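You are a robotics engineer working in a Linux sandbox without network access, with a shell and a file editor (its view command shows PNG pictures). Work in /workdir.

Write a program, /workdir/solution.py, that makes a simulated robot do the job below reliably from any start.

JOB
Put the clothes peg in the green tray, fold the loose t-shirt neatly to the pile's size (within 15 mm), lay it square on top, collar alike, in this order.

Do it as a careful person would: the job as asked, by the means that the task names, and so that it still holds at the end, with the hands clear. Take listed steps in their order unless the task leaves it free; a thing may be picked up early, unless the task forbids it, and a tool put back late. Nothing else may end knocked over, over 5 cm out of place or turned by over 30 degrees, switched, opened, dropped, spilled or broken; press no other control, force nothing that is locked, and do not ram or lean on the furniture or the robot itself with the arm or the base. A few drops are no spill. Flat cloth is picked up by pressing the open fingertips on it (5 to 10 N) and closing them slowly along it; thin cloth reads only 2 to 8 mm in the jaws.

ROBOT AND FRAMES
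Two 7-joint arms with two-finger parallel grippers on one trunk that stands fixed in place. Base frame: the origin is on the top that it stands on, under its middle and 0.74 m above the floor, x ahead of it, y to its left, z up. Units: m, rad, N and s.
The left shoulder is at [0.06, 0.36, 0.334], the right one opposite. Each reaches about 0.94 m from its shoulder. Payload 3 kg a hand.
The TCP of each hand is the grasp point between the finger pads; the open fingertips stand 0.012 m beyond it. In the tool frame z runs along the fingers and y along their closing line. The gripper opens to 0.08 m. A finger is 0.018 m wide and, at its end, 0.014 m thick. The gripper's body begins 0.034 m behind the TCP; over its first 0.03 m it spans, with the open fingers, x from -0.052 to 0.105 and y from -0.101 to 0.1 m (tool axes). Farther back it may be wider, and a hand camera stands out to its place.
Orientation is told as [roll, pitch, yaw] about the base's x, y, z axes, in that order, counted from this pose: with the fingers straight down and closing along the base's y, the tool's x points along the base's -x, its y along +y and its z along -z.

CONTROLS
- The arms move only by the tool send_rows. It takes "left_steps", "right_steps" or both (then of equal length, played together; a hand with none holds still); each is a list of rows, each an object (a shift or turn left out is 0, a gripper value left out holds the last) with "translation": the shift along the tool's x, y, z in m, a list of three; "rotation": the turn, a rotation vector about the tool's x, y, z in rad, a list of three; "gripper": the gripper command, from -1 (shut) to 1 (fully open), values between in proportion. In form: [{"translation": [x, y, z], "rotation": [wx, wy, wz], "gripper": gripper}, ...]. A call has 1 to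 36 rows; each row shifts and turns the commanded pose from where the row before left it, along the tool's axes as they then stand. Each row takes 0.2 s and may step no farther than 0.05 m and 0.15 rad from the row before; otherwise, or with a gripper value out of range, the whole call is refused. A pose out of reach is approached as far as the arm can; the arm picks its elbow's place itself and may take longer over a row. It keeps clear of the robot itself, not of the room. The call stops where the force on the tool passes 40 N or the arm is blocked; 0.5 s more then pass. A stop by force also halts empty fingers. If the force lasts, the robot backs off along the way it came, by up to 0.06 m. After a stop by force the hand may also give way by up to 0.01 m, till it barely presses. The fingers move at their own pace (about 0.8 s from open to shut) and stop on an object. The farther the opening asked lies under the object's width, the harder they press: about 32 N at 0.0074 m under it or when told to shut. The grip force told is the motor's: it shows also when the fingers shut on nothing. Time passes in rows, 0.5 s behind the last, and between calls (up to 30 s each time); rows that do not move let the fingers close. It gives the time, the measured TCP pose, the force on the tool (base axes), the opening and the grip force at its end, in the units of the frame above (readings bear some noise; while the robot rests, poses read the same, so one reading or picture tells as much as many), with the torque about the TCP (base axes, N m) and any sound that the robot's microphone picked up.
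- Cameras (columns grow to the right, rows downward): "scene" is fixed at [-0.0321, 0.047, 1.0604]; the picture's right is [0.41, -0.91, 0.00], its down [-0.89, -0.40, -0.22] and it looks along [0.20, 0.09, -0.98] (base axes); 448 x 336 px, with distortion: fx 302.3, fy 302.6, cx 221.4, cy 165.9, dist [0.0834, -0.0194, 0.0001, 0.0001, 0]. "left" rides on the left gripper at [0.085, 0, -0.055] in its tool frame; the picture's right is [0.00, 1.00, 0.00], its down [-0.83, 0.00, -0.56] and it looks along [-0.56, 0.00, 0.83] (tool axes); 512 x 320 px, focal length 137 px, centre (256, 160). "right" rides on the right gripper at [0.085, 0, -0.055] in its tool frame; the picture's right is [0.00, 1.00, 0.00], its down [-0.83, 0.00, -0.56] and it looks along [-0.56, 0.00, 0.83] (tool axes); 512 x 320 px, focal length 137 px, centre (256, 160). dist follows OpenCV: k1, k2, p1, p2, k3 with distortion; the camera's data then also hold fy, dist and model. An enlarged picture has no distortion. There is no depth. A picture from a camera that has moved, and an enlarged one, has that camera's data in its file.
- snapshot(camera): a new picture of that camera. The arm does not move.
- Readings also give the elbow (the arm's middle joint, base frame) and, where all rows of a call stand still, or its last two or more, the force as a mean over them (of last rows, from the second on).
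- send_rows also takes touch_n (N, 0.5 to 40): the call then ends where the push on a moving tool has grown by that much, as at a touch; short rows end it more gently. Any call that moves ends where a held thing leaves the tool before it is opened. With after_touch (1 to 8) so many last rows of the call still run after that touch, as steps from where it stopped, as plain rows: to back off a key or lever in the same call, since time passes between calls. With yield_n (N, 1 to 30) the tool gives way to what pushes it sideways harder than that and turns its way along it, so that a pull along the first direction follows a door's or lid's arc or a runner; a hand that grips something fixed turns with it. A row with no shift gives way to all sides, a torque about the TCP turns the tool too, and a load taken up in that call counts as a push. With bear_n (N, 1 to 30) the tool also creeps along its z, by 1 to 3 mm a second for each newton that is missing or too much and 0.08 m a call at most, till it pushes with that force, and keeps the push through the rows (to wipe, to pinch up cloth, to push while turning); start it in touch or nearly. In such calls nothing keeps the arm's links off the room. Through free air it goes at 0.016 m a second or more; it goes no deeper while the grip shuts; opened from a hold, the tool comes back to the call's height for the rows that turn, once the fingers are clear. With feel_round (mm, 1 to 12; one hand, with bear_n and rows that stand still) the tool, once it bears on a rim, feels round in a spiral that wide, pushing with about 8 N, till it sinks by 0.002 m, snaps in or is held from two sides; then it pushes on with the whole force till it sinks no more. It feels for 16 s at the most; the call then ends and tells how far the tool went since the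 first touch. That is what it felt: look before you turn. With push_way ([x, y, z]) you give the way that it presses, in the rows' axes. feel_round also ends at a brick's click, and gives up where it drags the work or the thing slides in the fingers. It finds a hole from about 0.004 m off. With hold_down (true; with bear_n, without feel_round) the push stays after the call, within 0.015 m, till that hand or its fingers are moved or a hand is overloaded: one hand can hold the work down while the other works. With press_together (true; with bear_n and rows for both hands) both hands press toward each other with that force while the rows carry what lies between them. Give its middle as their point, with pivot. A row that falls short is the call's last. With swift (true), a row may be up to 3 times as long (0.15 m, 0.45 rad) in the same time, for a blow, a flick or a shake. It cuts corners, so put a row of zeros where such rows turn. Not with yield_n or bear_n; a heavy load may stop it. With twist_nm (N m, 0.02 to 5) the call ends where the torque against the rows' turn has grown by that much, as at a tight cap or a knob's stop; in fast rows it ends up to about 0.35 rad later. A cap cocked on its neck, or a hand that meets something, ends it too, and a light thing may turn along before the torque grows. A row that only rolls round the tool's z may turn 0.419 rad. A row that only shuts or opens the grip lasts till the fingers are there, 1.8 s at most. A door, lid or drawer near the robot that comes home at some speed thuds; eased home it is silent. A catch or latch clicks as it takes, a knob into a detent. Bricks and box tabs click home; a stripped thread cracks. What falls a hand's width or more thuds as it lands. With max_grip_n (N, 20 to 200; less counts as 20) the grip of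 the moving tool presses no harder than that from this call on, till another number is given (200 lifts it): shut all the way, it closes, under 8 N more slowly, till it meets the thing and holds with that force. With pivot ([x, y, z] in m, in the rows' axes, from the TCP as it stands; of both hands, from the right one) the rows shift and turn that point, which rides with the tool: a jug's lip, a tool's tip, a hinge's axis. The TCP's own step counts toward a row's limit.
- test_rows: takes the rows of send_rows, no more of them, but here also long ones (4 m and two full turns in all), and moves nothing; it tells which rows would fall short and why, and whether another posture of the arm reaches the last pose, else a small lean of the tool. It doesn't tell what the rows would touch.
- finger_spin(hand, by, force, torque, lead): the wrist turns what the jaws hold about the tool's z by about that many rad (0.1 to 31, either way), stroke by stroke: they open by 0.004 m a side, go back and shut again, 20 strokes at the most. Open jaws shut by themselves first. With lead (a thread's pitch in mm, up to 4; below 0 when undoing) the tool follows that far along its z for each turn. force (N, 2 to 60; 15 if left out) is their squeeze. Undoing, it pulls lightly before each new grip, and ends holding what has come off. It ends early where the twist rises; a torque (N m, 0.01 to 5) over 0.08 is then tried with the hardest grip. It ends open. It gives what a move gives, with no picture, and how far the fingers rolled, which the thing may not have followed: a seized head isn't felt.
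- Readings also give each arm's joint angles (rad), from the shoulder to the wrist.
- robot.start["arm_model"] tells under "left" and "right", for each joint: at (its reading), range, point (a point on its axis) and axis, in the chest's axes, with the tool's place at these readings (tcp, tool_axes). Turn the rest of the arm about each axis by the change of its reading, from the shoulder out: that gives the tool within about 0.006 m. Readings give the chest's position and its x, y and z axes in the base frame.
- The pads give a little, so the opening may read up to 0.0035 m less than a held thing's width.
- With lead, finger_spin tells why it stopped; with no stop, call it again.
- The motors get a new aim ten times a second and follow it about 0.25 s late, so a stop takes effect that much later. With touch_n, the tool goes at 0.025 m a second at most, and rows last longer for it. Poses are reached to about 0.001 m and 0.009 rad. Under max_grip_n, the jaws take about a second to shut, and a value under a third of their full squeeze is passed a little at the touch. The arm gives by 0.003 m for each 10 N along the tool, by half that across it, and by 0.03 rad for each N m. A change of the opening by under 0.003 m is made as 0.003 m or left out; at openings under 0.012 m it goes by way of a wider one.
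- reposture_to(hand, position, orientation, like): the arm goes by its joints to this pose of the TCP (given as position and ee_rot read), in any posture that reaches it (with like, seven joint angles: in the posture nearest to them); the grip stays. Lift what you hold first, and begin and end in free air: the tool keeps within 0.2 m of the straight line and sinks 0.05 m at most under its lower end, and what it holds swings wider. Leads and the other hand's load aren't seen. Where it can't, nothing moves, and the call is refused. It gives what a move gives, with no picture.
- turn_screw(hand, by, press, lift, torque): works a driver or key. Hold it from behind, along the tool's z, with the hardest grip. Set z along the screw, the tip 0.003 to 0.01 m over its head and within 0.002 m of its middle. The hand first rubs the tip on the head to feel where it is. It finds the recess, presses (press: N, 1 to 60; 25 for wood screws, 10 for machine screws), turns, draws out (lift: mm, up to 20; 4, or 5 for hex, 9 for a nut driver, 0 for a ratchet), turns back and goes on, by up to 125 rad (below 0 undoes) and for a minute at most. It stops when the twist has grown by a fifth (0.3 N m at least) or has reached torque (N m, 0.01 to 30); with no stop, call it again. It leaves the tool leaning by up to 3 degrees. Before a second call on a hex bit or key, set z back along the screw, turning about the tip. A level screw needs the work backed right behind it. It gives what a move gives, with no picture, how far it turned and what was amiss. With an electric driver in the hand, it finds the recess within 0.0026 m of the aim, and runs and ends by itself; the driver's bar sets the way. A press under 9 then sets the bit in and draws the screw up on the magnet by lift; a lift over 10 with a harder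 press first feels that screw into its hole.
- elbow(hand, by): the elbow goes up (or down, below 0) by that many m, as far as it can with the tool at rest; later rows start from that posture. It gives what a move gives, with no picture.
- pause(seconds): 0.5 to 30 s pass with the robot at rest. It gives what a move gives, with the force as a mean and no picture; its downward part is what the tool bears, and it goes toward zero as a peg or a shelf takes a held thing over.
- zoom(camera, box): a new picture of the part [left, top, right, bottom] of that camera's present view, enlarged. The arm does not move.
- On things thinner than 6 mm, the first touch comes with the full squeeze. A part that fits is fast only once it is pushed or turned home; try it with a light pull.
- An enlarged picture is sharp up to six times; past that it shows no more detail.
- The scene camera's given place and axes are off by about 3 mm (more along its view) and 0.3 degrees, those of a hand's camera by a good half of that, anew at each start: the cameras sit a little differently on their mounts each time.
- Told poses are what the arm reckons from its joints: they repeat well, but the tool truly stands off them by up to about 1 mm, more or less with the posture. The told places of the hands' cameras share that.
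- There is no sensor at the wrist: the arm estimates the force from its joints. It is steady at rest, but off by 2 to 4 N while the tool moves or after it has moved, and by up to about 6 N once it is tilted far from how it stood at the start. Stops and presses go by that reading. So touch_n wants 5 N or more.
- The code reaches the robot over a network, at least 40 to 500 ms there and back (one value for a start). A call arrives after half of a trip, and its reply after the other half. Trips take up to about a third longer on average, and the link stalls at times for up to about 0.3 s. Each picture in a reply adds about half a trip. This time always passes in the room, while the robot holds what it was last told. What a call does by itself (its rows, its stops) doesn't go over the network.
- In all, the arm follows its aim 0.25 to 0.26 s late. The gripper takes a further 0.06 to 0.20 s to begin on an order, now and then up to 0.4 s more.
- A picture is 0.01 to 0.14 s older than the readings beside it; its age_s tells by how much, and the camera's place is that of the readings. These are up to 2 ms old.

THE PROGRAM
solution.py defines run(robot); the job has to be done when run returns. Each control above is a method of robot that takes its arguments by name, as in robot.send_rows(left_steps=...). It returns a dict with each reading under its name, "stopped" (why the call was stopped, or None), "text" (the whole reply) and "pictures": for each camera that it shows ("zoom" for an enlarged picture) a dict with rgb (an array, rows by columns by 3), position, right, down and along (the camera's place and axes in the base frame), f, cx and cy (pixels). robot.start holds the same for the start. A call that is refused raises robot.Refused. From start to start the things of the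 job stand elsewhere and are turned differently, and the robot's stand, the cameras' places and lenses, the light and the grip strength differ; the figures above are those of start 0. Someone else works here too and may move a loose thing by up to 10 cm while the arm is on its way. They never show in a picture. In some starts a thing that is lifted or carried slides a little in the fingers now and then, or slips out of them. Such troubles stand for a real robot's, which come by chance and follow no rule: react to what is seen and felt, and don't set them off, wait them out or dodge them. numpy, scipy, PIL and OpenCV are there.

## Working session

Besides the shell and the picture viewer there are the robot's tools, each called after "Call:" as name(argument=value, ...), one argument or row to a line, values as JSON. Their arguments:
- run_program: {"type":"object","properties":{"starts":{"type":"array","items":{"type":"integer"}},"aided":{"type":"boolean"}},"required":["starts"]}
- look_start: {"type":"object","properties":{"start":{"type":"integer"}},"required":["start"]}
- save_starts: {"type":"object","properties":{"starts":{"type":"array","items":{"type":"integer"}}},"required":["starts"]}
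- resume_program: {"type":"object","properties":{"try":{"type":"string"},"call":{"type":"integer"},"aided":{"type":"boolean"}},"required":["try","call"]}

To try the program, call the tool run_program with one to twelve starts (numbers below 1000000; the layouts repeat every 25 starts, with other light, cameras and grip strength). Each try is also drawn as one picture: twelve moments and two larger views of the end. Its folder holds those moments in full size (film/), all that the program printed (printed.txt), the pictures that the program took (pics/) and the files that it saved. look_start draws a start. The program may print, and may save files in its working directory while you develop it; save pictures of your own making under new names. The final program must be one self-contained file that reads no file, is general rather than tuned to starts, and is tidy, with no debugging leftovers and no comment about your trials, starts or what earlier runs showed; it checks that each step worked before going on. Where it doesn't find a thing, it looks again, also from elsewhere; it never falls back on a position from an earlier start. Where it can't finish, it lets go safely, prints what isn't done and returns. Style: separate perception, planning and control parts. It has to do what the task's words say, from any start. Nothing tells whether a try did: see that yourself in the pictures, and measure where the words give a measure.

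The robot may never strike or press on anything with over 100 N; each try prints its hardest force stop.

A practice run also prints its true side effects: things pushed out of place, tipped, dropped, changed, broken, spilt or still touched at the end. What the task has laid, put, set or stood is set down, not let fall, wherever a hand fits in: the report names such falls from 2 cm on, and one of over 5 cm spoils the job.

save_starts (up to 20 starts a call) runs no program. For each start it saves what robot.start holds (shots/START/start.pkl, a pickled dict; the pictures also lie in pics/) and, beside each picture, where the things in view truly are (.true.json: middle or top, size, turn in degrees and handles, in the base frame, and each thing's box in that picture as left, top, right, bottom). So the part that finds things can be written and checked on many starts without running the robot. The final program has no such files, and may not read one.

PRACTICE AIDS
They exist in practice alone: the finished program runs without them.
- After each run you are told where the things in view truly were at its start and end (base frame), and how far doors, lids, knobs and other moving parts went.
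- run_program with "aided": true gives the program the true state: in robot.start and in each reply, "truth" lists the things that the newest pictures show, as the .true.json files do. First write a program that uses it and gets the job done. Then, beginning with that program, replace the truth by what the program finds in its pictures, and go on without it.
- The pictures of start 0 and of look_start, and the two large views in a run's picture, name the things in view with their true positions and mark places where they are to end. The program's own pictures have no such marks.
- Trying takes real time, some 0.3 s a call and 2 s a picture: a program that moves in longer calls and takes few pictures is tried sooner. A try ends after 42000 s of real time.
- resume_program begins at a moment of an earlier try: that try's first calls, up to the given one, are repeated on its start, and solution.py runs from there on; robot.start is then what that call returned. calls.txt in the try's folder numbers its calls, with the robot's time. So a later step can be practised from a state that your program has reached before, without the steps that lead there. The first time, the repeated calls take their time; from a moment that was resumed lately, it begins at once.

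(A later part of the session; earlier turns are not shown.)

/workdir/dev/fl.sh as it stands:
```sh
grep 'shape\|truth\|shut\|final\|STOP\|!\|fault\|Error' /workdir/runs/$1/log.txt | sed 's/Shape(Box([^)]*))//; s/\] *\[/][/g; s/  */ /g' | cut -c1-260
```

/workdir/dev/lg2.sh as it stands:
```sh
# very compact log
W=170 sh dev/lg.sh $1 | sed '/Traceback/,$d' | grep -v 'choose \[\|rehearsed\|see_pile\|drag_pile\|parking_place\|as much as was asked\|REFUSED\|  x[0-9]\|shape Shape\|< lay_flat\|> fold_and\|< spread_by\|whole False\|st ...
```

View /tmp/t.png

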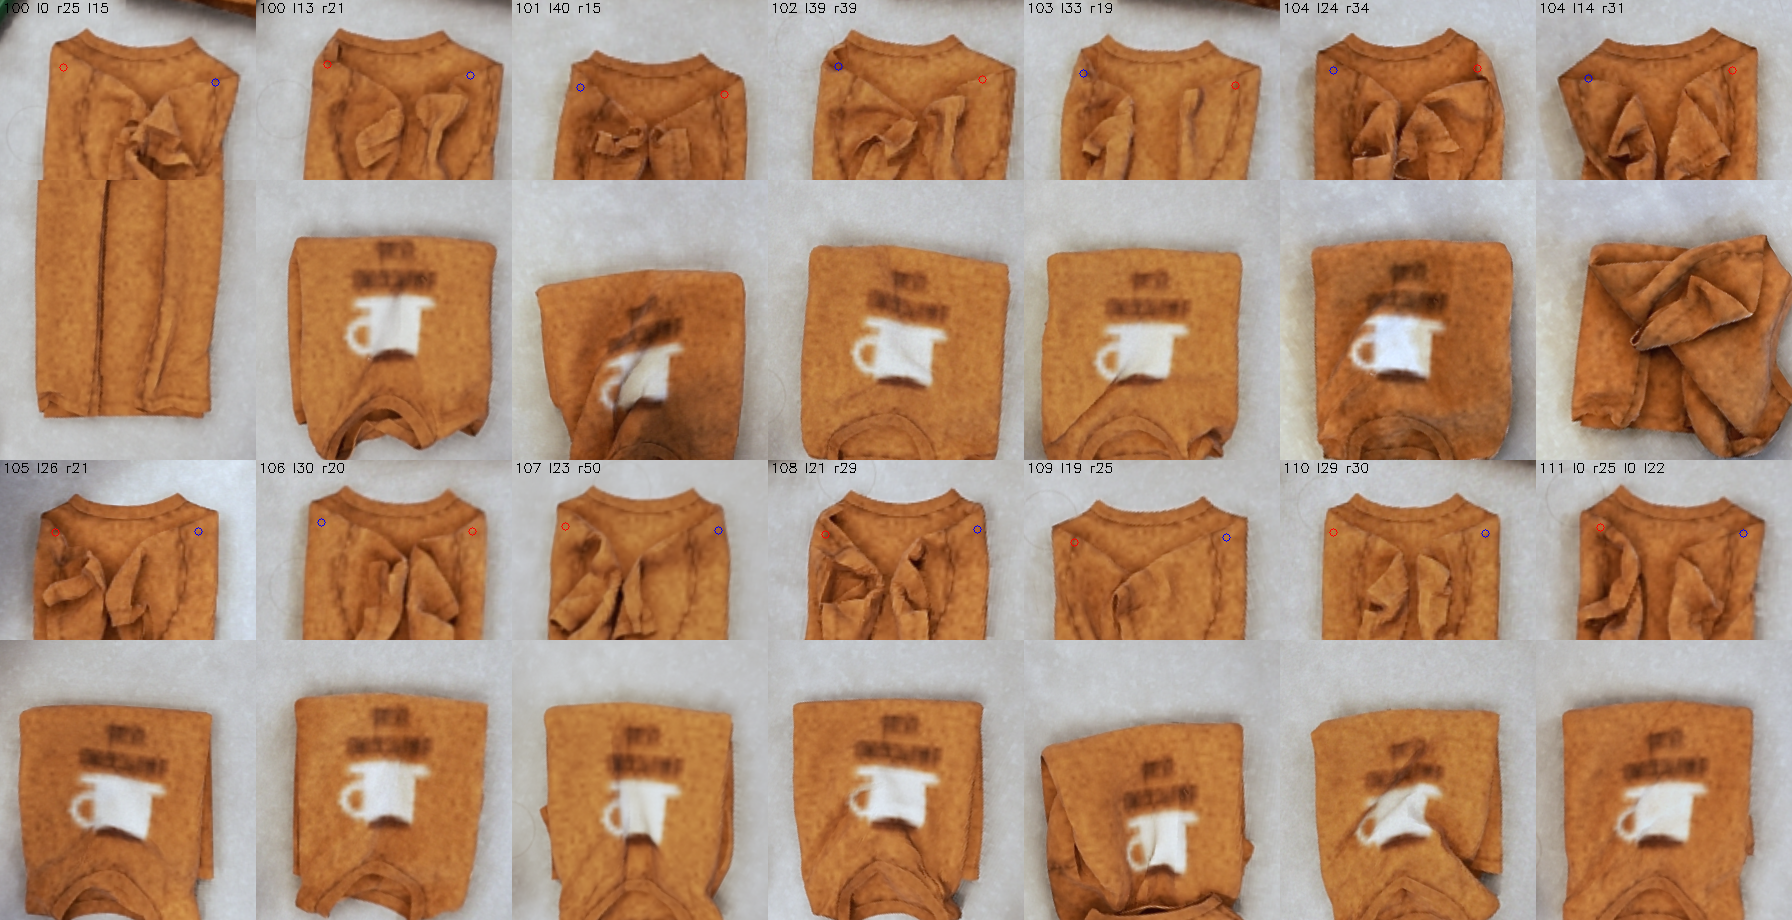

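```bash
cd /workdir/runs; for s in 100 101 102 103 104 105 106 107 108 109 110 111; do echo "== $s"; awk '/\] > /{last=$0} /shut/{sh=$0} /STOPPED/{ if ($0 !~ /touch|push on/) {print substr(last,1,40) " | " substr(sh,index(sh,"{")) " | " $0} }' 060_start$s/log.txt | sed 's/; the commanded pose is now the measured one//; s/STOPPED send_rows stopped//' | cut -c1-250; done
```

```text
== 100
[48 2m] > drag_pile  Box([0.636 0.327],1 | {'left': '102/2N'} | [52 2m]  in row 3 (left hand): the force on the tool changed by as much as was asked; the commanded pose now lies on the row's line, as far along as the tool got
[48 2m] > drag_pile  Box([0.636 0.327],1 | {'left': '102/2N'} | [60 2m]  in row 3 (left hand): the force on the tool changed by as much as was asked; the commanded pose now lies on the row's line, as far along as the tool got
[48 2m] > drag_pile  Box([0.636 0.327],1 | {'left': '102/2N'} | [68 2m]  in row 3 (left hand): the force on the tool changed by as much as was asked; the commanded pose now lies on the row's line, as far along as the tool got
[48 2m] > drag_pile  Box([0.636 0.327],1 | {'left': '102/2N'} | [76 3m]  in row 3 (left hand): the force on the tool changed by as much as was asked; the commanded pose now lies on the row's line, as far along as the tool got
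[127 22m] > fold_and_stack  Shape(Box([  | {'left': '15/9N'} | [168 33m]  in row 3 (left hand): the held thing left the tool
[189 35m] > hang_and_spread  Cloth([0.36 | {'right': '73/6N'} | [195 36m]  in row 4 (right hand): the held thing left the tool
== 101
[50 2m] > hang_and_spread  Cloth([ 0.318 | {'right': '70/6N'} | [64 12m]  in row 3 (right hand): the held thing left the tool
== 102
[51 2m] > drag_pile  Box([0.65  0.331],1 | {'left': '104/-0N'} | [55 2m]  in row 3 (left hand): the force on the tool changed by as much as was asked; the commanded pose now lies on the row's line, as far along as the tool got
[51 2m] > drag_pile  Box([0.65  0.331],1 | {'left': '104/-0N'} | [63 2m]  in row 3 (left hand): the force on the tool changed by as much as was asked; the commanded pose now lies on the row's line, as far along as the tool got
[51 2m] > drag_pile  Box([0.65  0.331],1 | {'left': '104/-0N'} | [71 2m]  in row 3 (left hand): the force on the tool changed by as much as was asked; the commanded pose now lies on the row's line, as far along as the tool got
[80 3m] > hang_and_spread  Cloth([0.311  | {'right': '73/6N'} | [86 5m]  in row 3 (right hand): the held thing left the tool
[281 73m] > drag_pile  Box([0.446 0.178] | {'left': '39/8N', 'right': '39/2N'} | [284 74m]  in row 3 (left hand): the force on the tool changed by as much as was asked; the commanded pose now lies on the row's line, as far along as the tool got
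[281 73m] > drag_pile  Box([0.446 0.178] | {'left': '39/8N', 'right': '39/2N'} | [292 74m]  in row 3 (left hand): the force on the tool changed by as much as was asked; the commanded pose now lies on the row's line, as far along as the tool got
[281 73m] > drag_pile  Box([0.446 0.178] | {'left': '39/8N', 'right': '39/2N'} | [300 74m]  in row 3 (left hand): the force on the tool changed by as much as was asked; the commanded pose now lies on the row's line, as far along as the tool got
[281 73m] > drag_pile  Box([0.446 0.178] | {'left': '39/8N', 'right': '39/2N'} | [308 74m]  in row 3 (left hand): the force on the tool changed by as much as was asked; the commanded pose now lies on the row's line, as far along as the tool got
[364 81m] > take_off_pile  | {'right': '86/11N'} | [370 84m]  in row 4 (right hand): the held thing left the tool
== 103
[26 1m] > carry_peg  Box([ 0.149 -0.009] | {'right': '104/1N'} | [38 1m]  in row 5 (right hand): the force on the tool changed by as much as was asked; the commanded pose now lies on the row's line, as far along as the tool got
[49 2m] > drag_pile  Box([0.639 0.307],1 | {'right': '104/1N'} | [53 2m]  in row 3 (left hand): the force on the tool changed by as much as was asked; the commanded pose now lies on the row's line, as far along as the tool got
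[49 2m] > drag_pile  Box([0.639 0.307],1 | {'right': '104/1N'} | [61 2m]  in row 3 (left hand): the force on the tool changed by as much as was asked; the commanded pose now lies on the row's line, as far along as the tool got
[166 48m] > fold_and_stack  Shape(Box([  | {'left': '22/3N', 'right': '41/3N'} | [170 48m]  in row 3 (left hand): the force on the tool passed its limit at 51 N (the readings are from after the stop)
[232 65m] > drag_pile  Box([0.428 0.187] | {'left': '33/8N', 'right': '19/4N'} | [235 65m]  in row 3 (left hand): the force on the tool changed by as much as was asked; the commanded pose now lies on the row's line, as far along as the tool got
[232 65m] > drag_pile  Box([0.428 0.187] | {'left': '33/8N', 'right': '19/4N'} | [243 65m]  in row 3 (left hand): the force on the tool changed by as much as was asked; the commanded pose now lies on the row's line, as far along as the tool got
[232 65m] > drag_pile  Box([0.428 0.187] | {'left': '33/8N', 'right': '19/4N'} | [251 66m]  in row 3 (left hand): the force on the tool changed by as much as was asked; the commanded pose now lies on the row's line, as far along as the tool got
[232 65m] > drag_pile  Box([0.428 0.187] | {'left': '33/8N', 'right': '19/4N'} | [260 66m]  in row 3 (left hand): the force on the tool changed by as much as was asked; the commanded pose now lies on the row's line, as far along as the tool got
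[328 83m] > drag_pile  Box([0.639 0.307] | {'right': '74/8N'} | [332 83m]  in row 3 (left hand): the force on the tool changed by as much as was asked; the commanded pose now lies on the row's line, as far along as the tool got
[328 83m] > drag_pile  Box([0.639 0.307] | {'right': '74/8N'} | [340 83m]  in row 3 (left hand): the force on the tool changed by as much as was asked; the commanded pose now lies on the row's line, as far along as the tool got
== 104
[164 41m] > drag_pile  Box([ 0.435 -0.15 | {'left': '24/5N', 'right': '34/7N'} | [167 41m]  in row 3 (right hand): the force on the tool changed by as much as was asked; the commanded pose now lies on the row's line, as far along as the tool got
[164 41m] > drag_pile  Box([ 0.435 -0.15 | {'left': '24/5N', 'right': '34/7N'} | [175 41m]  in row 3 (right hand): the force on the tool changed by as much as was asked; the commanded pose now lies on the row's line, as far along as the tool got
== 105
[170 42m] > drag_pile  Box([0.246 0.01 ] | {'left': '26/6N', 'right': '21/7N'} | [173 42m]  in row 3 (left hand): the force on the tool changed by as much as was asked; the commanded pose now lies on the row's line, as far along as the tool got
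[170 42m] > drag_pile  Box([0.246 0.01 ] | {'left': '26/6N', 'right': '21/7N'} | [182 42m]  in row 3 (left hand): the force on the tool changed by as much as was asked; the commanded pose now lies on the row's line, as far along as the tool got
[170 42m] > drag_pile  Box([0.246 0.01 ] | {'left': '26/6N', 'right': '21/7N'} | [201 43m]  in row 3 (right hand): the force on the tool changed by as much as was asked; the commanded pose now lies on the row's line, as far along as the tool got
[170 42m] > drag_pile  Box([0.246 0.01 ] | {'left': '26/6N', 'right': '21/7N'} | [211 44m]  in row 3 (right hand): the force on the tool changed by as much as was asked; the commanded pose now lies on the row's line, as far along as the tool got
[170 42m] > drag_pile  Box([0.246 0.01 ] | {'left': '26/6N', 'right': '21/7N'} | [221 44m]  in row 3 (right hand): the force on the tool changed by as much as was asked; the commanded pose now lies on the row's line, as far along as the tool got
[170 42m] > drag_pile  Box([0.246 0.01 ] | {'left': '26/6N', 'right': '21/7N'} | [231 45m]  in row 3 (right hand): the force on the tool changed by as much as was asked; the commanded pose now lies on the row's line, as far along as the tool got
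[254 50m] > return_pile  | {'left': '37/2N'} | [268 53m]  in row 3 (right hand): the force on the tool changed by as much as was asked; the commanded pose now lies on the row's line, as far along as the tool got
== 106
[65 2m] > drag_pile  Box([0.609 0.371],1 | {'left': '104/0N'} | [68 2m]  in row 3 (left hand): the force on the tool passed its limit at 40 N (the readings are from after the stop)
[65 2m] > drag_pile  Box([0.609 0.371],1 | {'left': '104/0N'} | [69 2m]  in row 3 (left hand): the force on the tool passed its limit at 40 N (the readings are from after the stop)
[65 2m] > drag_pile  Box([0.609 0.371],1 | {'left': '104/0N'} | [81 2m]  in row 3 (left hand): the force on the tool changed by as much as was asked; the commanded pose now lies on the row's line, as far along as the tool got
[65 2m] > drag_pile  Box([0.609 0.371],1 | {'left': '104/0N'} | [90 3m]  in row 3 (left hand): the force on the tool changed by as much as was asked; the commanded pose now lies on the row's line, as far along as the tool got
== 107
[28 1m] > carry_peg  Box([0.127 0.021],8 | {'left': '106/1N'} | [41 2m]  in row 5 (left hand): the force on the tool changed by as much as was asked; the commanded pose now lies on the row's line, as far along as the tool got
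[174 47m] > drag_pile  Box([0.381 0.232] | {'left': '23/7N', 'right': '50/4N'} | [177 47m]  in row 3 (left hand): the force on the tool changed by as much as was asked; the commanded pose now lies on the row's line, as far along as the tool got
[174 47m] > drag_pile  Box([0.381 0.232] | {'left': '23/7N', 'right': '50/4N'} | [185 47m]  in row 3 (left hand): the force on the tool changed by as much as was asked; the commanded pose now lies on the row's line, as far along as the tool got
[174 47m] > drag_pile  Box([0.381 0.232] | {'left': '23/7N', 'right': '50/4N'} | [194 47m]  in row 3 (left hand): the force on the tool changed by as much as was asked; the commanded pose now lies on the row's line, as far along as the tool got
[174 47m] > drag_pile  Box([0.381 0.232] | {'left': '23/7N', 'right': '50/4N'} | [202 48m]  in row 3 (left hand): the force on the tool changed by as much as was asked; the commanded pose now lies on the row's line, as far along as the tool got
[174 47m] > drag_pile  Box([0.381 0.232] | {'left': '23/7N', 'right': '50/4N'} | [210 48m]  in row 3 (left hand): the force on the tool changed by as much as was asked; the commanded pose now lies on the row's line, as far along as the tool got
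[174 47m] > drag_pile  Box([0.381 0.232] | {'left': '23/7N', 'right': '50/4N'} | [218 48m]  in row 3 (left hand): the force on the tool changed by as much as was asked; the commanded pose now lies on the row's line, as far along as the tool got
[174 47m] > drag_pile  Box([0.381 0.232] | {'left': '23/7N', 'right': '50/4N'} | [226 49m]  in row 3 (left hand): the force on the tool passed its limit at 40 N (the readings are from after the stop)
== 108
[246 68m] > drag_pile  Box([0.391 0.214] | {'left': '21/6N', 'right': '29/6N'} | [249 68m]  in row 3 (left hand): the force on the tool changed by as much as was asked; the commanded pose now lies on the row's line, as far along as the tool got
[246 68m] > drag_pile  Box([0.391 0.214] | {'left': '21/6N', 'right': '29/6N'} | [257 69m]  in row 3 (left hand): the force on the tool changed by as much as was asked; the commanded pose now lies on the row's line, as far along as the tool got
[246 68m] > drag_pile  Box([0.391 0.214] | {'left': '21/6N', 'right': '29/6N'} | [266 69m]  in row 3 (left hand): the force on the tool changed by as much as was asked; the commanded pose now lies on the row's line, as far along as the tool got
[286 72m] > return_pile  | {'left': '84/6N', 'right': '40/2N'} | [299 73m]  in row 16 (right hand): the force on the tool passed its limit at 40 N (the readings are from after the stop)
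== 109
 |  | [5 0m] STOPPED reposture_to stopped (left hand): the arm was blocked (forearm on something outside)
[69 3m] > drag_pile  Box([0.656 0.35 ],1 | {'left': '102/1N'} | [73 3m]  in row 3 (left hand): the force on the tool changed by as much as was asked; the commanded pose now lies on the row's line, as far along as the tool got
[69 3m] > drag_pile  Box([0.656 0.35 ],1 | {'left': '102/1N'} | [81 3m]  in row 3 (left hand): the force on the tool changed by as much as was asked; the commanded pose now lies on the row's line, as far along as the tool got
[69 3m] > drag_pile  Box([0.656 0.35 ],1 | {'left': '102/1N'} | [89 3m]  in row 3 (left hand): the force on the tool changed by as much as was asked; the commanded pose now lies on the row's line, as far along as the tool got
[251 56m] > hang_and_spread  Cloth([0.19 | {'right': '74/12N'} | [257 60m]  in row 10 (right hand): the held thing left the tool
== 110
[114 31m] > fold_and_stack  Shape(Box([  | {'left': '25/4N', 'right': '23/2N'} | [117 31m]  in row 3 (left hand): the arm was blocked (arm near the other arm)
[180 46m] > drag_pile  Box([0.426 0.207] | {'left': '29/9N', 'right': '30/-2N'} | [183 46m]  in row 3 (left hand): the force on the tool changed by as much as was asked; the commanded pose now lies on the row's line, as far along as the tool got
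[180 46m] > drag_pile  Box([0.426 0.207] | {'left': '29/9N', 'right': '30/-2N'} | [191 47m]  in row 3 (left hand): the force on the tool changed by as much as was asked; the commanded pose now lies on the row's line, as far along as the tool got
[180 46m] > drag_pile  Box([0.426 0.207] | {'left': '29/9N', 'right': '30/-2N'} | [199 47m]  in row 3 (left hand): the force on the tool changed by as much as was asked; the commanded pose now lies on the row's line, as far along as the tool got
[180 46m] > drag_pile  Box([0.426 0.207] | {'left': '29/9N', 'right': '30/-2N'} | [207 47m]  in row 3 (left hand): the force on the tool changed by as much as was asked; the commanded pose now lies on the row's line, as far along as the tool got
[180 46m] > drag_pile  Box([0.426 0.207] | {'left': '29/9N', 'right': '30/-2N'} | [215 48m]  in row 3 (left hand): the force on the tool changed by as much as was asked; the commanded pose now lies on the row's line, as far along as the tool got
[180 46m] > drag_pile  Box([0.426 0.207] | {'left': '29/9N', 'right': '30/-2N'} | [224 48m]  in row 3 (left hand): the force on the tool changed by as much as was asked; the commanded pose now lies on the row's line, as far along as the tool got
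[240 48m] > drag_pile  Box([0.65  0.342] | {'left': '29/9N', 'right': '30/-2N'} | [243 48m]  in row 3 (left hand): the force on the tool changed by as much as was asked; the commanded pose now lies on the row's line, as far along as the tool got
[240 48m] > drag_pile  Box([0.65  0.342] | {'left': '29/9N', 'right': '30/-2N'} | [253 49m]  in row 3 (left hand): the force on the tool changed by as much as was asked; the commanded pose now lies on the row's line, as far along as the tool got
[240 48m] > drag_pile  Box([0.65  0.342] | {'left': '29/9N', 'right': '30/-2N'} | [262 49m]  in row 3 (left hand): the force on the tool changed by as much as was asked; the commanded pose now lies on the row's line, as far along as the tool got
[240 48m] > drag_pile  Box([0.65  0.342] | {'left': '29/9N', 'right': '30/-2N'} | [270 49m]  in row 3 (left hand): the force on the tool changed by as much as was asked; the commanded pose now lies on the row's line, as far along as the tool got
[240 48m] > drag_pile  Box([0.65  0.342] | {'left': '29/9N', 'right': '30/-2N'} | [278 50m]  in row 3 (left hand): the force on the tool changed by as much as was asked; the commanded pose now lies on the row's line, as far along as the tool got
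== 111
[28 1m] > carry_peg  Box([ 0.092 -0.025] |  | [35 1m]  in row 3 (left hand): the force on the tool passed its limit at 40 N (the readings are from after the stop)
[52 2m] > drag_pile  Box([0.692 0.386],1 | {'left': '99/4N'} | [56 2m]  in row 3 (left hand): the force on the tool changed by as much as was asked; the commanded pose now lies on the row's line, as far along as the tool got
[52 2m] > drag_pile  Box([0.692 0.386],1 | {'left': '99/4N'} | [64 2m]  in row 3 (left hand): the force on the tool changed by as much as was asked; the commanded pose now lies on the row's line, as far along as the tool got
[52 2m] > drag_pile  Box([0.692 0.386],1 | {'left': '99/4N'} | [72 3m]  in row 3 (left hand): the force on the tool changed by as much as was asked; the commanded pose now lies on the row's line, as far along as the tool got
[277 88m] > drag_pile  Box([0.428 0.204] | {'left': '22/9N'} | [280 88m]  in row 3 (left hand): the force on the tool changed by as much as was asked; the commanded pose now lies on the row's line, as far along as the tool got
[277 88m] > drag_pile  Box([0.428 0.204] | {'left': '22/9N'} | [288 88m]  in row 3 (left hand): the force on the tool changed by as much as was asked; the commanded pose now lies on the row's line, as far along as the tool got
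[277 88m] > drag_pile  Box([0.428 0.204] | {'left': '22/9N'} | [296 89m]  in row 3 (left hand): the force on the tool changed by as much as was asked; the commanded pose now lies on the row's line, as far along as the tool got
[277 88m] > drag_pile  Box([0.428 0.204] | {'left': '22/9N'} | [305 89m]  in row 3 (left hand): the force on the tool changed by as much as was asked; the commanded pose now lies on the row's line, as far along as the tool got
```

```bash
cd /workdir; cat src/40_arm.py
```

```text
# ================================================================ planning: arms

HAND_BALLS = np.array([(0.0, 0.0, -0.075, 0.055), (0.0, 0.065, -0.07, 0.042), (0.0, -0.065, -0.07, 0.042),
                       (0.08, 0.0, -0.065, 0.032), (0.0, 0.0, -0.14, 0.055), (0.0, 0.0, -0.22, 0.06)])
# Balls along the links: the joint they belong to, how far back along the link, how far inward along its axis, radius.
LINK_BALLS = np.array([(1, 0.0, 0.07, 0.06), (1, 0.0, -0.07, 0.06), (1, -0.12, 0.0, 0.058), (1, -0.23, 0.0, 0.058),
                       (3, 0.0, 0.056, 0.058), (3, 0.0, -0.056, 0.058), (5, 0.29, 0.0, 0.06), (5, 0.2, 0.04, 0.052),
                       (5, 0.1, 0.085, 0.042), (5, 0.0, 0.075, 0.055), (5, 0.0, 0.0, 0.055)])
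BALL_RADII, LINKS = np.r_[LINK_BALLS[:, 3], HAND_BALLS[:, 3]], len(LINK_BALLS)
HAND_UNDERSIDE = np.array([(0.02, 0.1, -0.036), (-0.02, 0.1, -0.036), (0.02, -0.1, -0.036), (-0.02, -0.1, -0.036),
                           (-0.052, 0.0, -0.036), (0.105, 0.02, -0.038), (0.105, -0.02, -0.038)])
POST_FOOT, POST_RADIUS, POST_LEAN, BASE_RADIUS = np.array([0.0, 0.0]), 0.045, 0.23, 0.085
COMFORT = 0.03

PINCHING = (0.0, 0.5, 0.2)
SETTING_DOWN = (0.25, 0.5, 0.35)
LOW = (0.45, 0.7, 0.5)
LEANING = (0.35, 0.7, 0.4)
ALOFT = (0.8, 0.9, 0.7)
RIGID = (0.0, 0.0, 0.0)


class Arm:
    """Kinematics of one arm, for many postures at once, and the least-motion rule by which it follows rows."""

    def __init__(self, hand, model, chest):
        self.sense = -1 if hand == "left" else 1
        self.shoulder = SHOULDER[hand]
        self.zero = np.array(model["at"])
        self.limits = np.array(model["range"])
        self.points = np.array(model["point"]) + chest
        self.axes = unit(model["axis"])
        self.skew = np.cross(np.eye(3), self.axes[:, None])
        self.tcp = np.array(model["tcp"]) + chest
        self.tool = np.array(model["tool_axes"]).T

    def forward(self, joints):
        """Points on the joints' axes, these axes, the hand's place and the tool's axes."""
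        change = (joints - self.zero)[..., None, None]
        steps = np.eye(3) + np.sin(change) * self.skew + (1 - np.cos(change)) * (self.skew @ self.skew)
        turn, shift, points, axes = np.eye(3), np.zeros(joints.shape[:-1] + (3,)), [], []
        for i in range(7):
            points.append(turn @ self.points[i] + shift)
            turn = turn @ steps[..., i, :, :]
            axes.append(turn @ self.axes[i])
            shift = points[i] - turn @ self.points[i]
        tool = turn @ self.tool
        return np.stack(points, -2), np.stack(axes, -2), turn @ self.tcp + shift + lean_shift(tool), tool

    def follow(self, joints, position, goal_axes, rounds=2):
        for _ in range(rounds):
            points, axes, tcp, tool = self.forward(joints)
            jacobian = np.concatenate([np.cross(axes, tcp[..., None, :] - points), axes], -1)
            error = np.concatenate([position - tcp, np.cross(tool, goal_axes, axis=-2).sum(-1) / 2], -1)
            step = np.linalg.solve(jacobian.swapaxes(-1, -2) @ jacobian + 1e-4 * np.eye(6), error[..., None])
            step = (jacobian @ step)[..., 0]
            joints = joints + step / np.maximum(np.abs(step).max(-1, keepdims=True) / 0.4, 1)
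        return joints

    def posture(self, poses):
        """Joint angles for these poses with the elbow up."""
        bearing = heading(poses[..., :2] - self.shoulder)
        joints = np.zeros(poses.shape[:-1] + (7,)) + [0, 0, 0, 2.1, 0, 1.04, 0]
        joints[..., 0], joints[..., 6] = self.sense * bearing, self.sense * (bearing - poses[..., 5])
        return self.follow(joints, poses[..., :3], tool_axes(poses[..., 3:]), rounds=7)

    def easy_posture(self, poses):
        """The same with the wrist wound the better way."""
        middle = heading(poses[..., :2] - self.shoulder)[..., None] + 0.78 * self.sense
        return self.posture(np.concatenate([poses[..., :5], middle + wrap(poses[..., 5:] - middle)], -1))

    def pose_at(self, joints):
        _, _, tcp, tool = self.forward(joints)
        angles = Rotation.from_matrix(tool @ FINGERS_DOWN).as_euler("xyz")
        return np.r_[tcp, angles[:2], self.yaw_of(joints, angles[2])]

    def yaw_of(self, joints, yaw):
        """The yaw counted through as the wrist's joints have turned."""
        rough = self.sense * (joints[0] + joints[2] - joints[6] - joints[4] * math.cos(joints[5]))
        return rough + wrap(yaw - rough)

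    def shape(self, joints):
        """Centres of the balls that stand in for links and hand, points under the hand's body, and the TCP."""
        points, axes, tcp, tool = self.forward(joints)
        joint, back, inward = LINK_BALLS[:, 0].astype(int), LINK_BALLS[:, 1:2], LINK_BALLS[:, 2:3]
        links = points[..., joint, :] + self.sense * (inward * axes[..., joint, :] - back * axes[..., np.minimum(joint + 1, 4), :])
        on_tool = lambda local: (tcp - lean_shift(tool))[..., None, :] + local @ tool.swapaxes(-1, -2)
        return np.concatenate([links, on_tool(HAND_BALLS[:, :3])], -2), on_tool(HAND_UNDERSIDE), tcp


def tip_rise(pitch):
    """How much higher a leaning hand has to be for its fingertips to stand as low as an upright one's."""
    return 0.009 * abs(math.sin(pitch))


def cut(waypoints, counts):
    """Divides each leg of waypoints (..., n, 6) into that many equal steps; the first waypoint stays."""
    at = np.r_[0, np.concatenate([i + np.arange(1, n + 1) / n for i, n in enumerate(counts)] or [[]])]
    weights = np.maximum(1 - np.abs(at[:, None] - np.arange(waypoints.shape[-2])), 0)
    return weights @ waypoints


def steps_needed(paths, step, turn):
    legs = np.abs(np.diff(np.stack(list(paths)), axis=1))
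    need = np.maximum(np.linalg.norm(legs[..., :3], axis=-1) / step, np.linalg.norm(legs[..., 3:], axis=-1) / turn)
    return np.maximum(np.ceil(need.max(0) - 0.01), 1).astype(int)


def likely_lean(hand, paths):
    """A first guess at the roll and pitch by which a hand reaches far out or close in, and avoids the other one."""
    path = paths[hand]
    out = path[:, :2] - SHOULDER[hand]
    lean = unit(out) * np.interp(dist(out, 0), (0.18, 0.33, 0.74, 0.9), (-0.55, 0, 0, 0.75))[:, None]
    if len(paths) == 2:
        across = paths[OTHER[hand]][:, :2] - path[:, :2]
        lean += unit(across) * np.interp(dist(across, 0), (0.1, 0.22), (0.3, 0))[:, None]
    ahead = direction(path[:, 5])
    return np.stack([(lean * left_of(ahead)).sum(-1), -(lean * ahead).sum(-1)], -1)


def is_barred(failed, hand, joints, goal):
    """Whether a swing has failed before with the other arm where it is: once from here, or twice from elsewhere."""
    alike = lambda a, b: np.abs(a - b).max() < 0.1
    return sum(1 + alike(then[hand], joints[hand]) for mover, then, aim in failed
               if mover == hand and alike(aim, goal) and alike(then[OTHER[hand]], joints[OTHER[hand]])) >= 2


class ArmPlanner:
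    """Chooses how the hands lean and turn along given paths so that the arms stay clear of everything."""

    def __init__(self, arms, room):
        self.arms, self.room = arms, room
        self.random = np.random.default_rng(0)

    def room_spare(self, hand, joints, balls, underside):
        """Room to spare (m) between one arm and the things around it, one figure per kind of thing."""
        limits, flat, z = self.arms[hand].limits, balls[..., :2], balls[..., 2]
        column = lambda centre, top: np.hypot(dist(flat, centre), np.maximum(z - top, 0)) - BALL_RADII
        before_limit = np.minimum(joints - limits[:, 0], limits[:, 1] - joints) - 0.055
        spare = [self.room.wall_gap(flat) - BALL_RADII - 0.028,
                 column(POST_FOOT, 0.1) - 0.034,
                 np.hypot(flat[..., 0] + POST_LEAN * (z - 0.11), flat[..., 1]) - BALL_RADII - 0.036,
                 column(SHOULDER[OTHER[hand]], 0.3) - BASE_RADIUS - 0.018,
                 column(SHOULDER[hand], 0.34)[..., LINKS - 2:] - BASE_RADIUS - 0.022,
                 z[..., :LINKS] - BALL_RADII[:LINKS] - 0.05,
                 2 * (underside[..., 2] - 0.018),
                 np.minimum(0.2 * before_limit, 0.6 * before_limit)]
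        for thing in self.room.things():
            spare.append(np.maximum(thing.gap(underside[..., :2]) - 0.02, 4 * (underside[..., 2] - thing.height - 0.004)))
            if thing.height > 0.08:
                spare.append(np.hypot(np.maximum(thing.gap(flat), 0), np.maximum(z - thing.height, 0)) - BALL_RADII - 0.02)
        return np.stack([s.min(-1) for s in spare], -1)

    def spare(self, joints, goals=None):
        """Room to spare for postures of both arms; a TCP short of its goal counts as lack of room."""
        balls, parts = {}, []
        for hand in joints:
            balls[hand], underside, tcp = self.arms[hand].shape(joints[hand])
            if goals is None or hand in goals:
                parts.append(self.room_spare(hand, joints[hand], balls[hand], underside))
            if goals and hand in goals:
                short = dist(tcp, goals[hand])[..., None]
                parts.append(np.maximum(2 * COMFORT - 15 * short, 0.008 - 2 * short))
        if len(balls) == 2:
            a, b = balls.values()
            squares = (a * a).sum(-1)[..., None] + (b * b).sum(-1)[..., None, :] - 2 * a @ b.swapaxes(-1, -2)
            gaps = np.sqrt(np.maximum(squares, 0)) - BALL_RADII[:, None] - BALL_RADII
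            parts.append(gaps.min((-1, -2))[..., None] - 0.012)
        shape = np.broadcast_shapes(*[p.shape[:-1] for p in parts])
        return np.concatenate([np.broadcast_to(p, shape + p.shape[-1:]) for p in parts], -1)

    def rehearse(self, joints, tracks):
        """Room to spare along tracks (tries, steps, 6). An arm without joints starts with its elbow up."""
        trails = {hand: q for hand, q in joints.items() if hand not in tracks}
        for hand, track in tracks.items():
            arm, axes, trail = self.arms[hand], tool_axes(track[..., 3:]), []
            q = np.tile(joints[hand], (len(track), 1)) if hand in joints else arm.posture(track[:, 0])
            for i in range(track.shape[1]):
                q = arm.follow(q, track[:, i, :3], axes[:, i])
                trail.append(q)
            trails[hand] = np.stack(trail, 1)
        return self.spare(trails, {hand: track[..., :3] for hand, track in tracks.items()})

    def route(self, joints, paths, slack, twist=0.0, either_way=True):
        """Bends the waypoints' angles within slack, and turns each hand by up to twist over its whole path.

        With either_way, a hand without joints may also be half a turn round.
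        Returns the waypoints and the least room to spare along them."""
        paths = {hand: np.array(path, float) for hand, path in paths.items()}
        slack, counts = np.array([*slack, (0, 0, twist)], float), steps_needed(paths.values(), 0.07, 0.35)
        options = []
        for hand, path in paths.items():
            turned = path[:, 5] - heading(path[:, :2] - SHOULDER[hand])
            middle = round((0.78 * self.arms[hand].sense - turned.mean()) / math.pi - 0.5)
            options.append([0] if hand in joints else [m for m in (middle, middle + 1) if either_way or m % 2 == 0])
        turns = np.repeat(list(itertools.product(*options)), 2, axis=0)
        bends, weights = np.zeros(turns.shape + slack.shape), np.r_[np.ones(len(slack) - 1), 0.4 * len(slack)][:, None]
        for i, hand in enumerate(paths):
            guess = (likely_lean(hand, paths) - paths[hand][:, 3:5]) / np.maximum(slack[:-1, :2], 1e-3) * (slack[:-1, :2] > 0)
            bends[::2, i, :-1, :2] = np.clip(guess, -1, 1) * (1 - 2 * (turns[::2, i, None, None] % 2))
        for generation in itertools.count():
            tries = {hand: np.tile(path, (len(turns), 1, 1)) for hand, path in paths.items()}
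            for i, hand in enumerate(paths):
                tries[hand][..., 3:5] *= 1 - 2 * (turns[:, i, None, None] % 2)
                tries[hand][..., 3:] += bends[:, i, :-1] * slack[:-1] + bends[:, i, -1:] * slack[-1]
                tries[hand][..., 5] += math.pi * turns[:, i, None]
            spare = self.rehearse(joints, {hand: cut(t, counts) for hand, t in tries.items()})
            lack = np.maximum(1 - spare / COMFORT, 0) ** 2 + 4 * np.maximum(0.2 - spare / COMFORT, 0) ** 2
            cost = lack.max(1).sum(-1) + lack.mean(1).sum(-1) + 0.6 * (weights * bends ** 2).sum((1, 3)).mean(-1)
            order = np.argsort(cost)[:12]
            least = float(spare[order[0]].min())
            hopeless = least < -0.1 + 0.004 * generation and generation >= 4
            if cost[order[0]] < 0.15 or not slack.any() or hopeless or generation >= (8 if least > 0.008 else 18):
                return {hand: t[order[0]] for hand, t in tries.items()}, least
            parents = order[(self.random.random((72, len(paths))) ** 2 * len(order)).astype(int)]
            columns = np.arange(len(paths))
            noise = self.random.normal(size=(72, len(paths)) + slack.shape)
            noise[:, :, :-1] = ndimage.gaussian_filter1d(noise[:, :, :-1], 0.8, axis=2) + 0.5 * self.random.normal(
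                size=noise[:, :, :1].shape)
            spread = 0.7 * 0.86 ** generation * self.random.random((72, len(paths), 1, 3))
            turns = np.concatenate([turns[order], turns[parents, columns]])
            bends = np.concatenate([bends[order], np.clip(0.97 * bends[parents, columns] + spread * noise, -1, 1)])

    def spare_for(self, moves, part=slice(None)):
        """The room that the best of some two-handed moves leaves over a part of its waypoints."""
        best = -1.0
        for move in moves:
            paths, slack = move.in_full()
            if best < 0.008:
                best = max(best, self.route({}, {hand: path[part] for hand, path in paths.items()}, slack[part], move.twist)[1])
        return best

    def choose(self, moves, staying=None, enough=0.008, most=12):
        """The first of the moves that has enough room, or else the one with most.

        Returns it with its waypoints and the postures of the arms that have no part in it."""
        best = (-0.006, None)
        for move in itertools.islice(moves, most):
            paths, slack = move.in_full()
            idle = staying or {OTHER[hand]: self.park(OTHER[hand], path[1, :2], self.arms[hand].easy_posture(path))
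                               for hand, path in paths.items() if OTHER[hand] not in paths}
            route, spare = self.route(idle, paths, slack, move.twist, move.either_way)
            if spare > best[0]:
                best = (spare, (move, route, idle))
            if spare > enough:
                break
        if best[1] is None:
            raise NoRoom("there is no room for the arms to make a move")
        return best[1]

    def standing_spare(self, poses):
        """Room to spare for one arm or both at each of many poses."""
        poses = {hand: np.array(some, float) for hand, some in poses.items()}
        return self.spare({hand: self.arms[hand].easy_posture(some) for hand, some in poses.items()},
                          {hand: some[..., :3] for hand, some in poses.items()}).min(-1)

    def swing_spare(self, joints, hand, goal):
        """Least room to spare while one arm goes to a posture by its joints, leaving out tight ends."""
        trail = joints[hand] + np.linspace(0, 1, 21)[:, None] * (goal - joints[hand])
        tcp = self.arms[hand].forward(trail)[2]
        spare = self.spare({**joints, hand: trail}, {hand: tcp})
        sag = tcp[:, 2].min() - min(tcp[0, 2], tcp[-1, 2], 0.13) + 0.04
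        return min(float((spare - np.minimum(spare[[0, -1]].min(0) - 0.004, 0)).min()), sag)

    def park(self, hand, spot, busy):
        """A posture that keeps the arm clear of the room and of the other arm's busy postures, and away from a spot."""
        arm = self.arms[hand]
        poses = np.array([pose(arm.shoulder + reach * direction(bearing), z, bearing)
                          for bearing in -arm.sense * np.linspace(-1.2, 2.2, 18)
                          for reach, z in ((0.42, 0.3), (0.52, 0.3), (0.33, 0.36), (0.36, 0.6))])
        postures = arm.posture(poses)
        spare = self.spare({hand: postures[:, None], OTHER[hand]: busy[None]}, {hand: poses[:, None, :3]}).min(1)
        outwards = -arm.sense * wrap(poses[:, 5] - heading(spot - arm.shoulder))
        return postures[np.argmax(60 * np.minimum(spare.min(-1), 0.02) + 15 * np.minimum(spare[:, -1], 0.1)
                                  - np.abs(outwards - 1.45) - poses[:, 2])]

    def viewpoint(self, spot, height, hands, staying):
        """A hand and a posture in which its camera looks down on a spot, from as near that height as can be."""
        options = np.array(list(itertools.product(np.linspace(-1.5, 1.5, 7), (0.0, 0.06, 0.12), (0.0, 0.06, 0.12, 0.2, -0.06))))
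        best = []
        for hand in hands:
            bearing = heading(spot - SHOULDER[hand])
            poses = np.array([pose(spot + 0.04 * direction(bearing + turn) - back * direction(bearing), height - lower,
                                   bearing + turn, pitch=0.25) for turn, lower, back in options])
            postures = self.arms[hand].posture(poses)
            spare = self.spare({**staying, hand: postures}, {hand: poses[:, :3]}).min(-1)
            cost = np.abs(options) @ [0.02, 1.5, 1.0] - 30 * np.minimum(spare, COMFORT)
            best.append((cost.min(), hand, postures[cost.argmin()]))
        return min(best, key=lambda option: option[0])[1:]

    def way_out(self, joints, hand, start, height, wanted):
        """Waypoints on which a hand rises to a height and draws back till its arm has the room wanted."""
        shifts = np.vstack([(0, 0), *[reach * direction(np.arange(8) * math.pi / 4) for reach in (0.07, 0.15)]])
        first = raised(start, max(start[2], 0.08))
        paths = np.array([[start, first, pose(start[:2] + shift, height, start[5] + turn, lean * start[4], lean * start[3])]
                          for shift in shifts for lean in (1.0, 0.4) for turn in (0.0, 0.5, -0.5)])
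        spare = self.rehearse(joints, {hand: cut(paths, [1, 5])})
        on_way = (spare - np.minimum(spare[:, :1] - 0.004, 0)).min((1, 2))
        effort = np.abs(paths[:, 2] - raised(start, height)) @ [0.08, 0.08, 0, 0.005, 0.005, 0.008]
        return paths[np.argmax(2 * np.minimum(on_way, 0.004) + np.minimum(spare[:, -1].min(-1), wanted) - effort), 1:]

    def swing_path(self, hand, start, goal):
        """The waypoints that the hand passes when its arm goes from one posture to another by the joints."""
        return [self.arms[hand].pose_at(start + share * (goal - start)) for share in np.linspace(0.125, 1, 8)]

    def detours(self, hand, posture):
        """Postures higher than this one and swung away from the other arm."""
        arm = self.arms[hand]
        at = arm.pose_at(posture)
        bearing, reach = heading(at[:2] - arm.shoulder), np.clip(dist(at[:2], arm.shoulder), 0.4, 0.6)
        poses = np.array([pose(arm.shoulder + reach * direction(bearing - arm.sense * swing), 0.3,
                               bearing - arm.sense * swing + 0.7 * (at[5] - bearing)) for swing in (0.0, 0.5, 1.0)])
        postures = arm.posture(poses)
        return list(postures[self.spare({hand: postures}, {hand: poses[:, :3]}).min(-1) > 0])

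    def transit(self, joints, goals, barred, least):
        """The shortest series of one-arm swings (hand, posture) to the goals, or None; an arm without a goal stays."""
        stops = {hand: [joints[hand]] for hand in HANDS}
        for hand, goal in goals.items():
            if np.abs(goal - joints[hand]).max() > 0.03:
                stops[hand].append(goal)
        end = tuple(len(stops[hand]) - 1 for hand in HANDS)
        for hand in goals:
            stops[hand] += [detour for stop in stops[hand] for detour in self.detours(hand, stop)]
        postures = lambda state: {hand: stops[hand][i] for hand, i in zip(HANDS, state)}
        queue, reached = [(0.0, (0, 0), ())], set()
        while queue:
            cost, state, moves = heapq.heappop(queue)
            if state in reached:
                continue
            if moves:
                before, hand = moves[-1]
                goal = postures(state)[hand]
                if is_barred(barred, hand, postures(before), goal) or self.swing_spare(postures(before), hand, goal) < least:
                    continue
            reached.add(state)
            if state == end:
                states = [before for before, _ in moves[1:]] + [state]
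                return [(hand, postures(after)[hand]) for (_, hand), after in zip(moves, states)]
            for side, hand in enumerate(HANDS):
                for i, stop in enumerate(stops[hand]):
                    after = (i, state[1]) if side == 0 else (state[0], i)
                    if after not in reached:
                        length = 1 + 0.2 * np.abs(stop - stops[hand][state[side]]).max()
                        heapq.heappush(queue, (cost + length, after, moves + ((state, hand),)))
        return None
```

```bash
cd /workdir/dev; cat > cl.sh <<'E'
# cl.sh RUN_start first last : compact calls
awk -v a=$2 -v b=$3 '/^#/{n=substr($1,2)+0} n>=a&&n<=b' /workdir/runs/$1/calllog.txt | grep -v 'TRUTH\|route \|TEXT stopped' | sed "s/ cpu.*real//; s/ t=.*//; s/  */ /g; s/, /,/g; s/; the commanded.*//; s/(the readings.*//; ${J:-s/J=.*//}" | cut -c1-${C:-170}
E
echo 103; J=" " sh cl.sh 060_start103 168 170; echo 106; J=" " sh cl.sh 060_start106 66 69; echo 107; sh cl.sh 060_start107 225 227; echo 108; J=" " sh cl.sh 060_start108 298 299; echo 109; J=" " sh cl.sh 060_start109 3 5; echo 110; J=" " sh cl.sh 060_start110 115 117; echo 111;  J=" " sh cl.sh 060_start111 33 35
```

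```text
103
#168 reposture_to right 2.9s
 right p=[0.1121,0.0656,0.1283] rot=[0.119,0.274,-2.457] F=[2.2,-1.6,0.5] w=0.0181 g=0.0 J=[1.335,0.049,0.12,2.651,-0.733,0.428,-1.684]
#169 send_rows 3 4.1s
 left p=[0.3376,0.2957,0.0537] rot=[-0.002,0.342,0.103] F=[-2.5,-0.3,1.1] w=0.0326 g=0.1 J=[0.318,0.108,-0.103,2.843,0.234,0.531,0.094]
 right p=[0.1136,0.066,0.0534] rot=[0.002,0.114,-2.533] F=[0.8,-1.4,2.4] w=0.0318 g=0.1 J=[1.234,0.298,0.126,2.611,-0.658,0.188,-1.754]
#170 send_rows 3 11.4s
[170 48m] STOPPED send_rows stopped in row 3 (left hand): the force on the tool passed its limit at 51 N 
 left p=[0.3368,0.3003,0.0426] rot=[0.004,0.328,0.105] F=[-2.2,-1.0,0.2] w=0.0326 g=0.6 J=[0.314,0.147,-0.101,2.848,0.248,0.473,0.077]
 right p=[0.1122,0.0691,0.0404] rot=[-0.003,0.107,-2.543] F=[1.0,0.0,-0.5] w=0.0318 g=0.1 J=[1.253,0.347,0.101,2.587,-0.693,0.164,-1.712]
[170 48m] > set_down [0.363 0.117]
106
#66 reposture_to left 3.9s
 left p=[0.4537,0.2156,0.1648] rot=[0.0,0.003,-0.136] F=[-1.0,0.7,0.2] w=0.0285 g=0.1 J=[0.375,-0.072,-0.024,2.658,-0.002,0.559,0.218]
#67 send_rows 2 1.1s
 left p=[0.4534,0.2152,0.0905] rot=[0.002,0.0,-0.136] F=[-0.9,-0.4,-0.1] w=0.075 g=0.1 J=[0.372,0.15,-0.017,2.662,0.002,0.33,0.216]
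#68 send_rows 3 2.0s
[68 2m] STOPPED send_rows stopped in row 3 (left hand): the force on the tool passed its limit at 40 N 
 left p=[0.4541,0.2152,0.0537] rot=[0.002,0.0,-0.136] F=[-0.2,-0.1,-0.3] w=0.075 g=0.1 J=[0.367,0.272,-0.012,2.641,0.009,0.229,0.211]
#69 send_rows 21 1.7s
[69 2m] STOPPED send_rows stopped in row 3 (left hand): the force on the tool passed its limit at 40 N 
 left p=[0.4619,0.2231,0.0527] rot=[0.0,0.0,-0.136] F=[-0.3,-0.2,-0.4] w=0.075 g=0.5 J=[0.342,0.283,-0.012,2.625,0.012,0.234,0.183]
107
#225 send_rows 3 1.0s
 left p=[0.388,0.2348,0.0907] rot=[-0.005,0.002,-0.407] F=[0.1,0.7,1.4] w=0.0752 g=0.1 
#226 send_rows 3 2.2s
[226 49m] STOPPED send_rows stopped in row 3 (left hand): the force on the tool passed its limit at 40 N 
 left p=[0.3874,0.2344,0.0536] rot=[0.002,0.0,-0.406] F=[0.3,1.4,2.0] w=0.0752 g=0.1 
#227 send_rows 3 2.5s
 left p=[0.3778,0.2313,0.0534] rot=[0.0,-0.002,-0.299] F=[0.2,1.1,2.1] w=0.0752 g=0.0 
108
#298 send_rows 3 1.5s
 right p=[0.2412,0.0595,0.0174] rot=[0.002,0.398,-2.225] F=[0.9,-0.4,1.6] w=0.0649 g=0.0 J=[0.867,0.506,0.161,2.33,-2.248,0.141,-0.833]
#299 send_rows 24 34.6s
[299 73m] STOPPED send_rows stopped in row 16 (right hand): the force on the tool passed its limit at 40 N 
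 right p=[0.3783,0.2539,0.015] rot=[0.0,0.382,-2.838] F=[1.9,0.6,1.2] w=0.0649 g=0.1 J=[0.958,0.859,0.148,1.702,-0.925,0.463,-1.588]
109
#3 reposture_to left 3.5s
 left p=[0.3445,0.4762,0.2543] rot=[0.0,0.002,-0.756] F=[3.3,0.3,0.2] w=0.08 g=0.0 J=[0.106,-0.764,-0.539,2.892,-0.442,0.988,-0.803]
#4 snapshot left 1.4s
#5 reposture_to left 4.5s
[5 0m] STOPPED reposture_to stopped (left hand): the arm was blocked (forearm on something outside)
 left p=[0.3446,0.4769,0.2533] rot=[0.0,0.0,-2.511] F=[3.2,-3.1,-1.4] w=0.08 g=0.1 J=[0.072,-0.75,-0.506,2.896,-0.412,0.972,-2.585]
 TEXT the left forearm leant on something,up to 30 N | stopped (left hand): the arm was blocked (forearm on something outside)
110
#115 reposture_to left 2.7s
 left p=[0.1407,0.03,0.1286] rot=[-0.106,0.235,-2.389] F=[1.1,-0.5,1.9] w=0.0182 g=0.1 J=[1.309,-0.089,0.066,2.768,-0.213,0.691,-0.824]
#116 reposture_to right 3.1s
 right p=[0.2741,0.308,0.1288] rot=[0.08,-0.015,0.489] F=[2.5,-1.8,1.1] w=0.0181 g=0.2 J=[1.255,0.674,-0.002,1.642,0.07,0.759,0.714]
#117 send_rows 3 1.3s
[117 31m] STOPPED send_rows stopped in row 3 (left hand): the arm was blocked (arm near the other arm)
 left p=[0.1407,0.0296,0.0909] rot=[-0.061,0.269,-2.339] F=[-0.1,-1.6,1.7] w=0.0323 g=0.1 J=[1.276,0.038,0.091,2.765,-0.353,0.572,-0.642]
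 right p=[0.2762,0.3078,0.0894] rot=[0.031,0.108,0.555] F=[0.8,-1.9,-0.1] w=0.0321 g=0.1 J=[1.21,0.805,0.038,1.491,0.082,0.913,0.63]
[117 31m] > set_down [0.343 0.137]
111
#33 send_rows 2 1.0s
 left p=[0.0949,-0.0296,0.063] rot=[0.199,0.398,0.297] F=[0.6,1.0,0.7] w=0.0337 g=0.0 J=[1.403,0.243,-0.009,2.578,0.754,0.628,0.967]
#34 send_rows 3 1.7s
 left p=[0.0955,-0.03,0.0231] rot=[0.202,0.398,0.29] F=[2.1,0.3,0.0] w=0.0337 g=0.1 J=[1.412,0.374,-0.003,2.531,0.841,0.571,0.866]
#35 send_rows 5 1.7s
[35 1m] STOPPED send_rows stopped in row 3 (left hand): the force on the tool passed its limit at 40 N 
 left p=[0.0956,-0.0296,0.0242] rot=[0.204,0.398,0.288] F=[0.7,0.5,4.0] w=0.0103 g=17.4 J=[1.412,0.37,-0.005,2.531,0.836,0.574,0.871]
```

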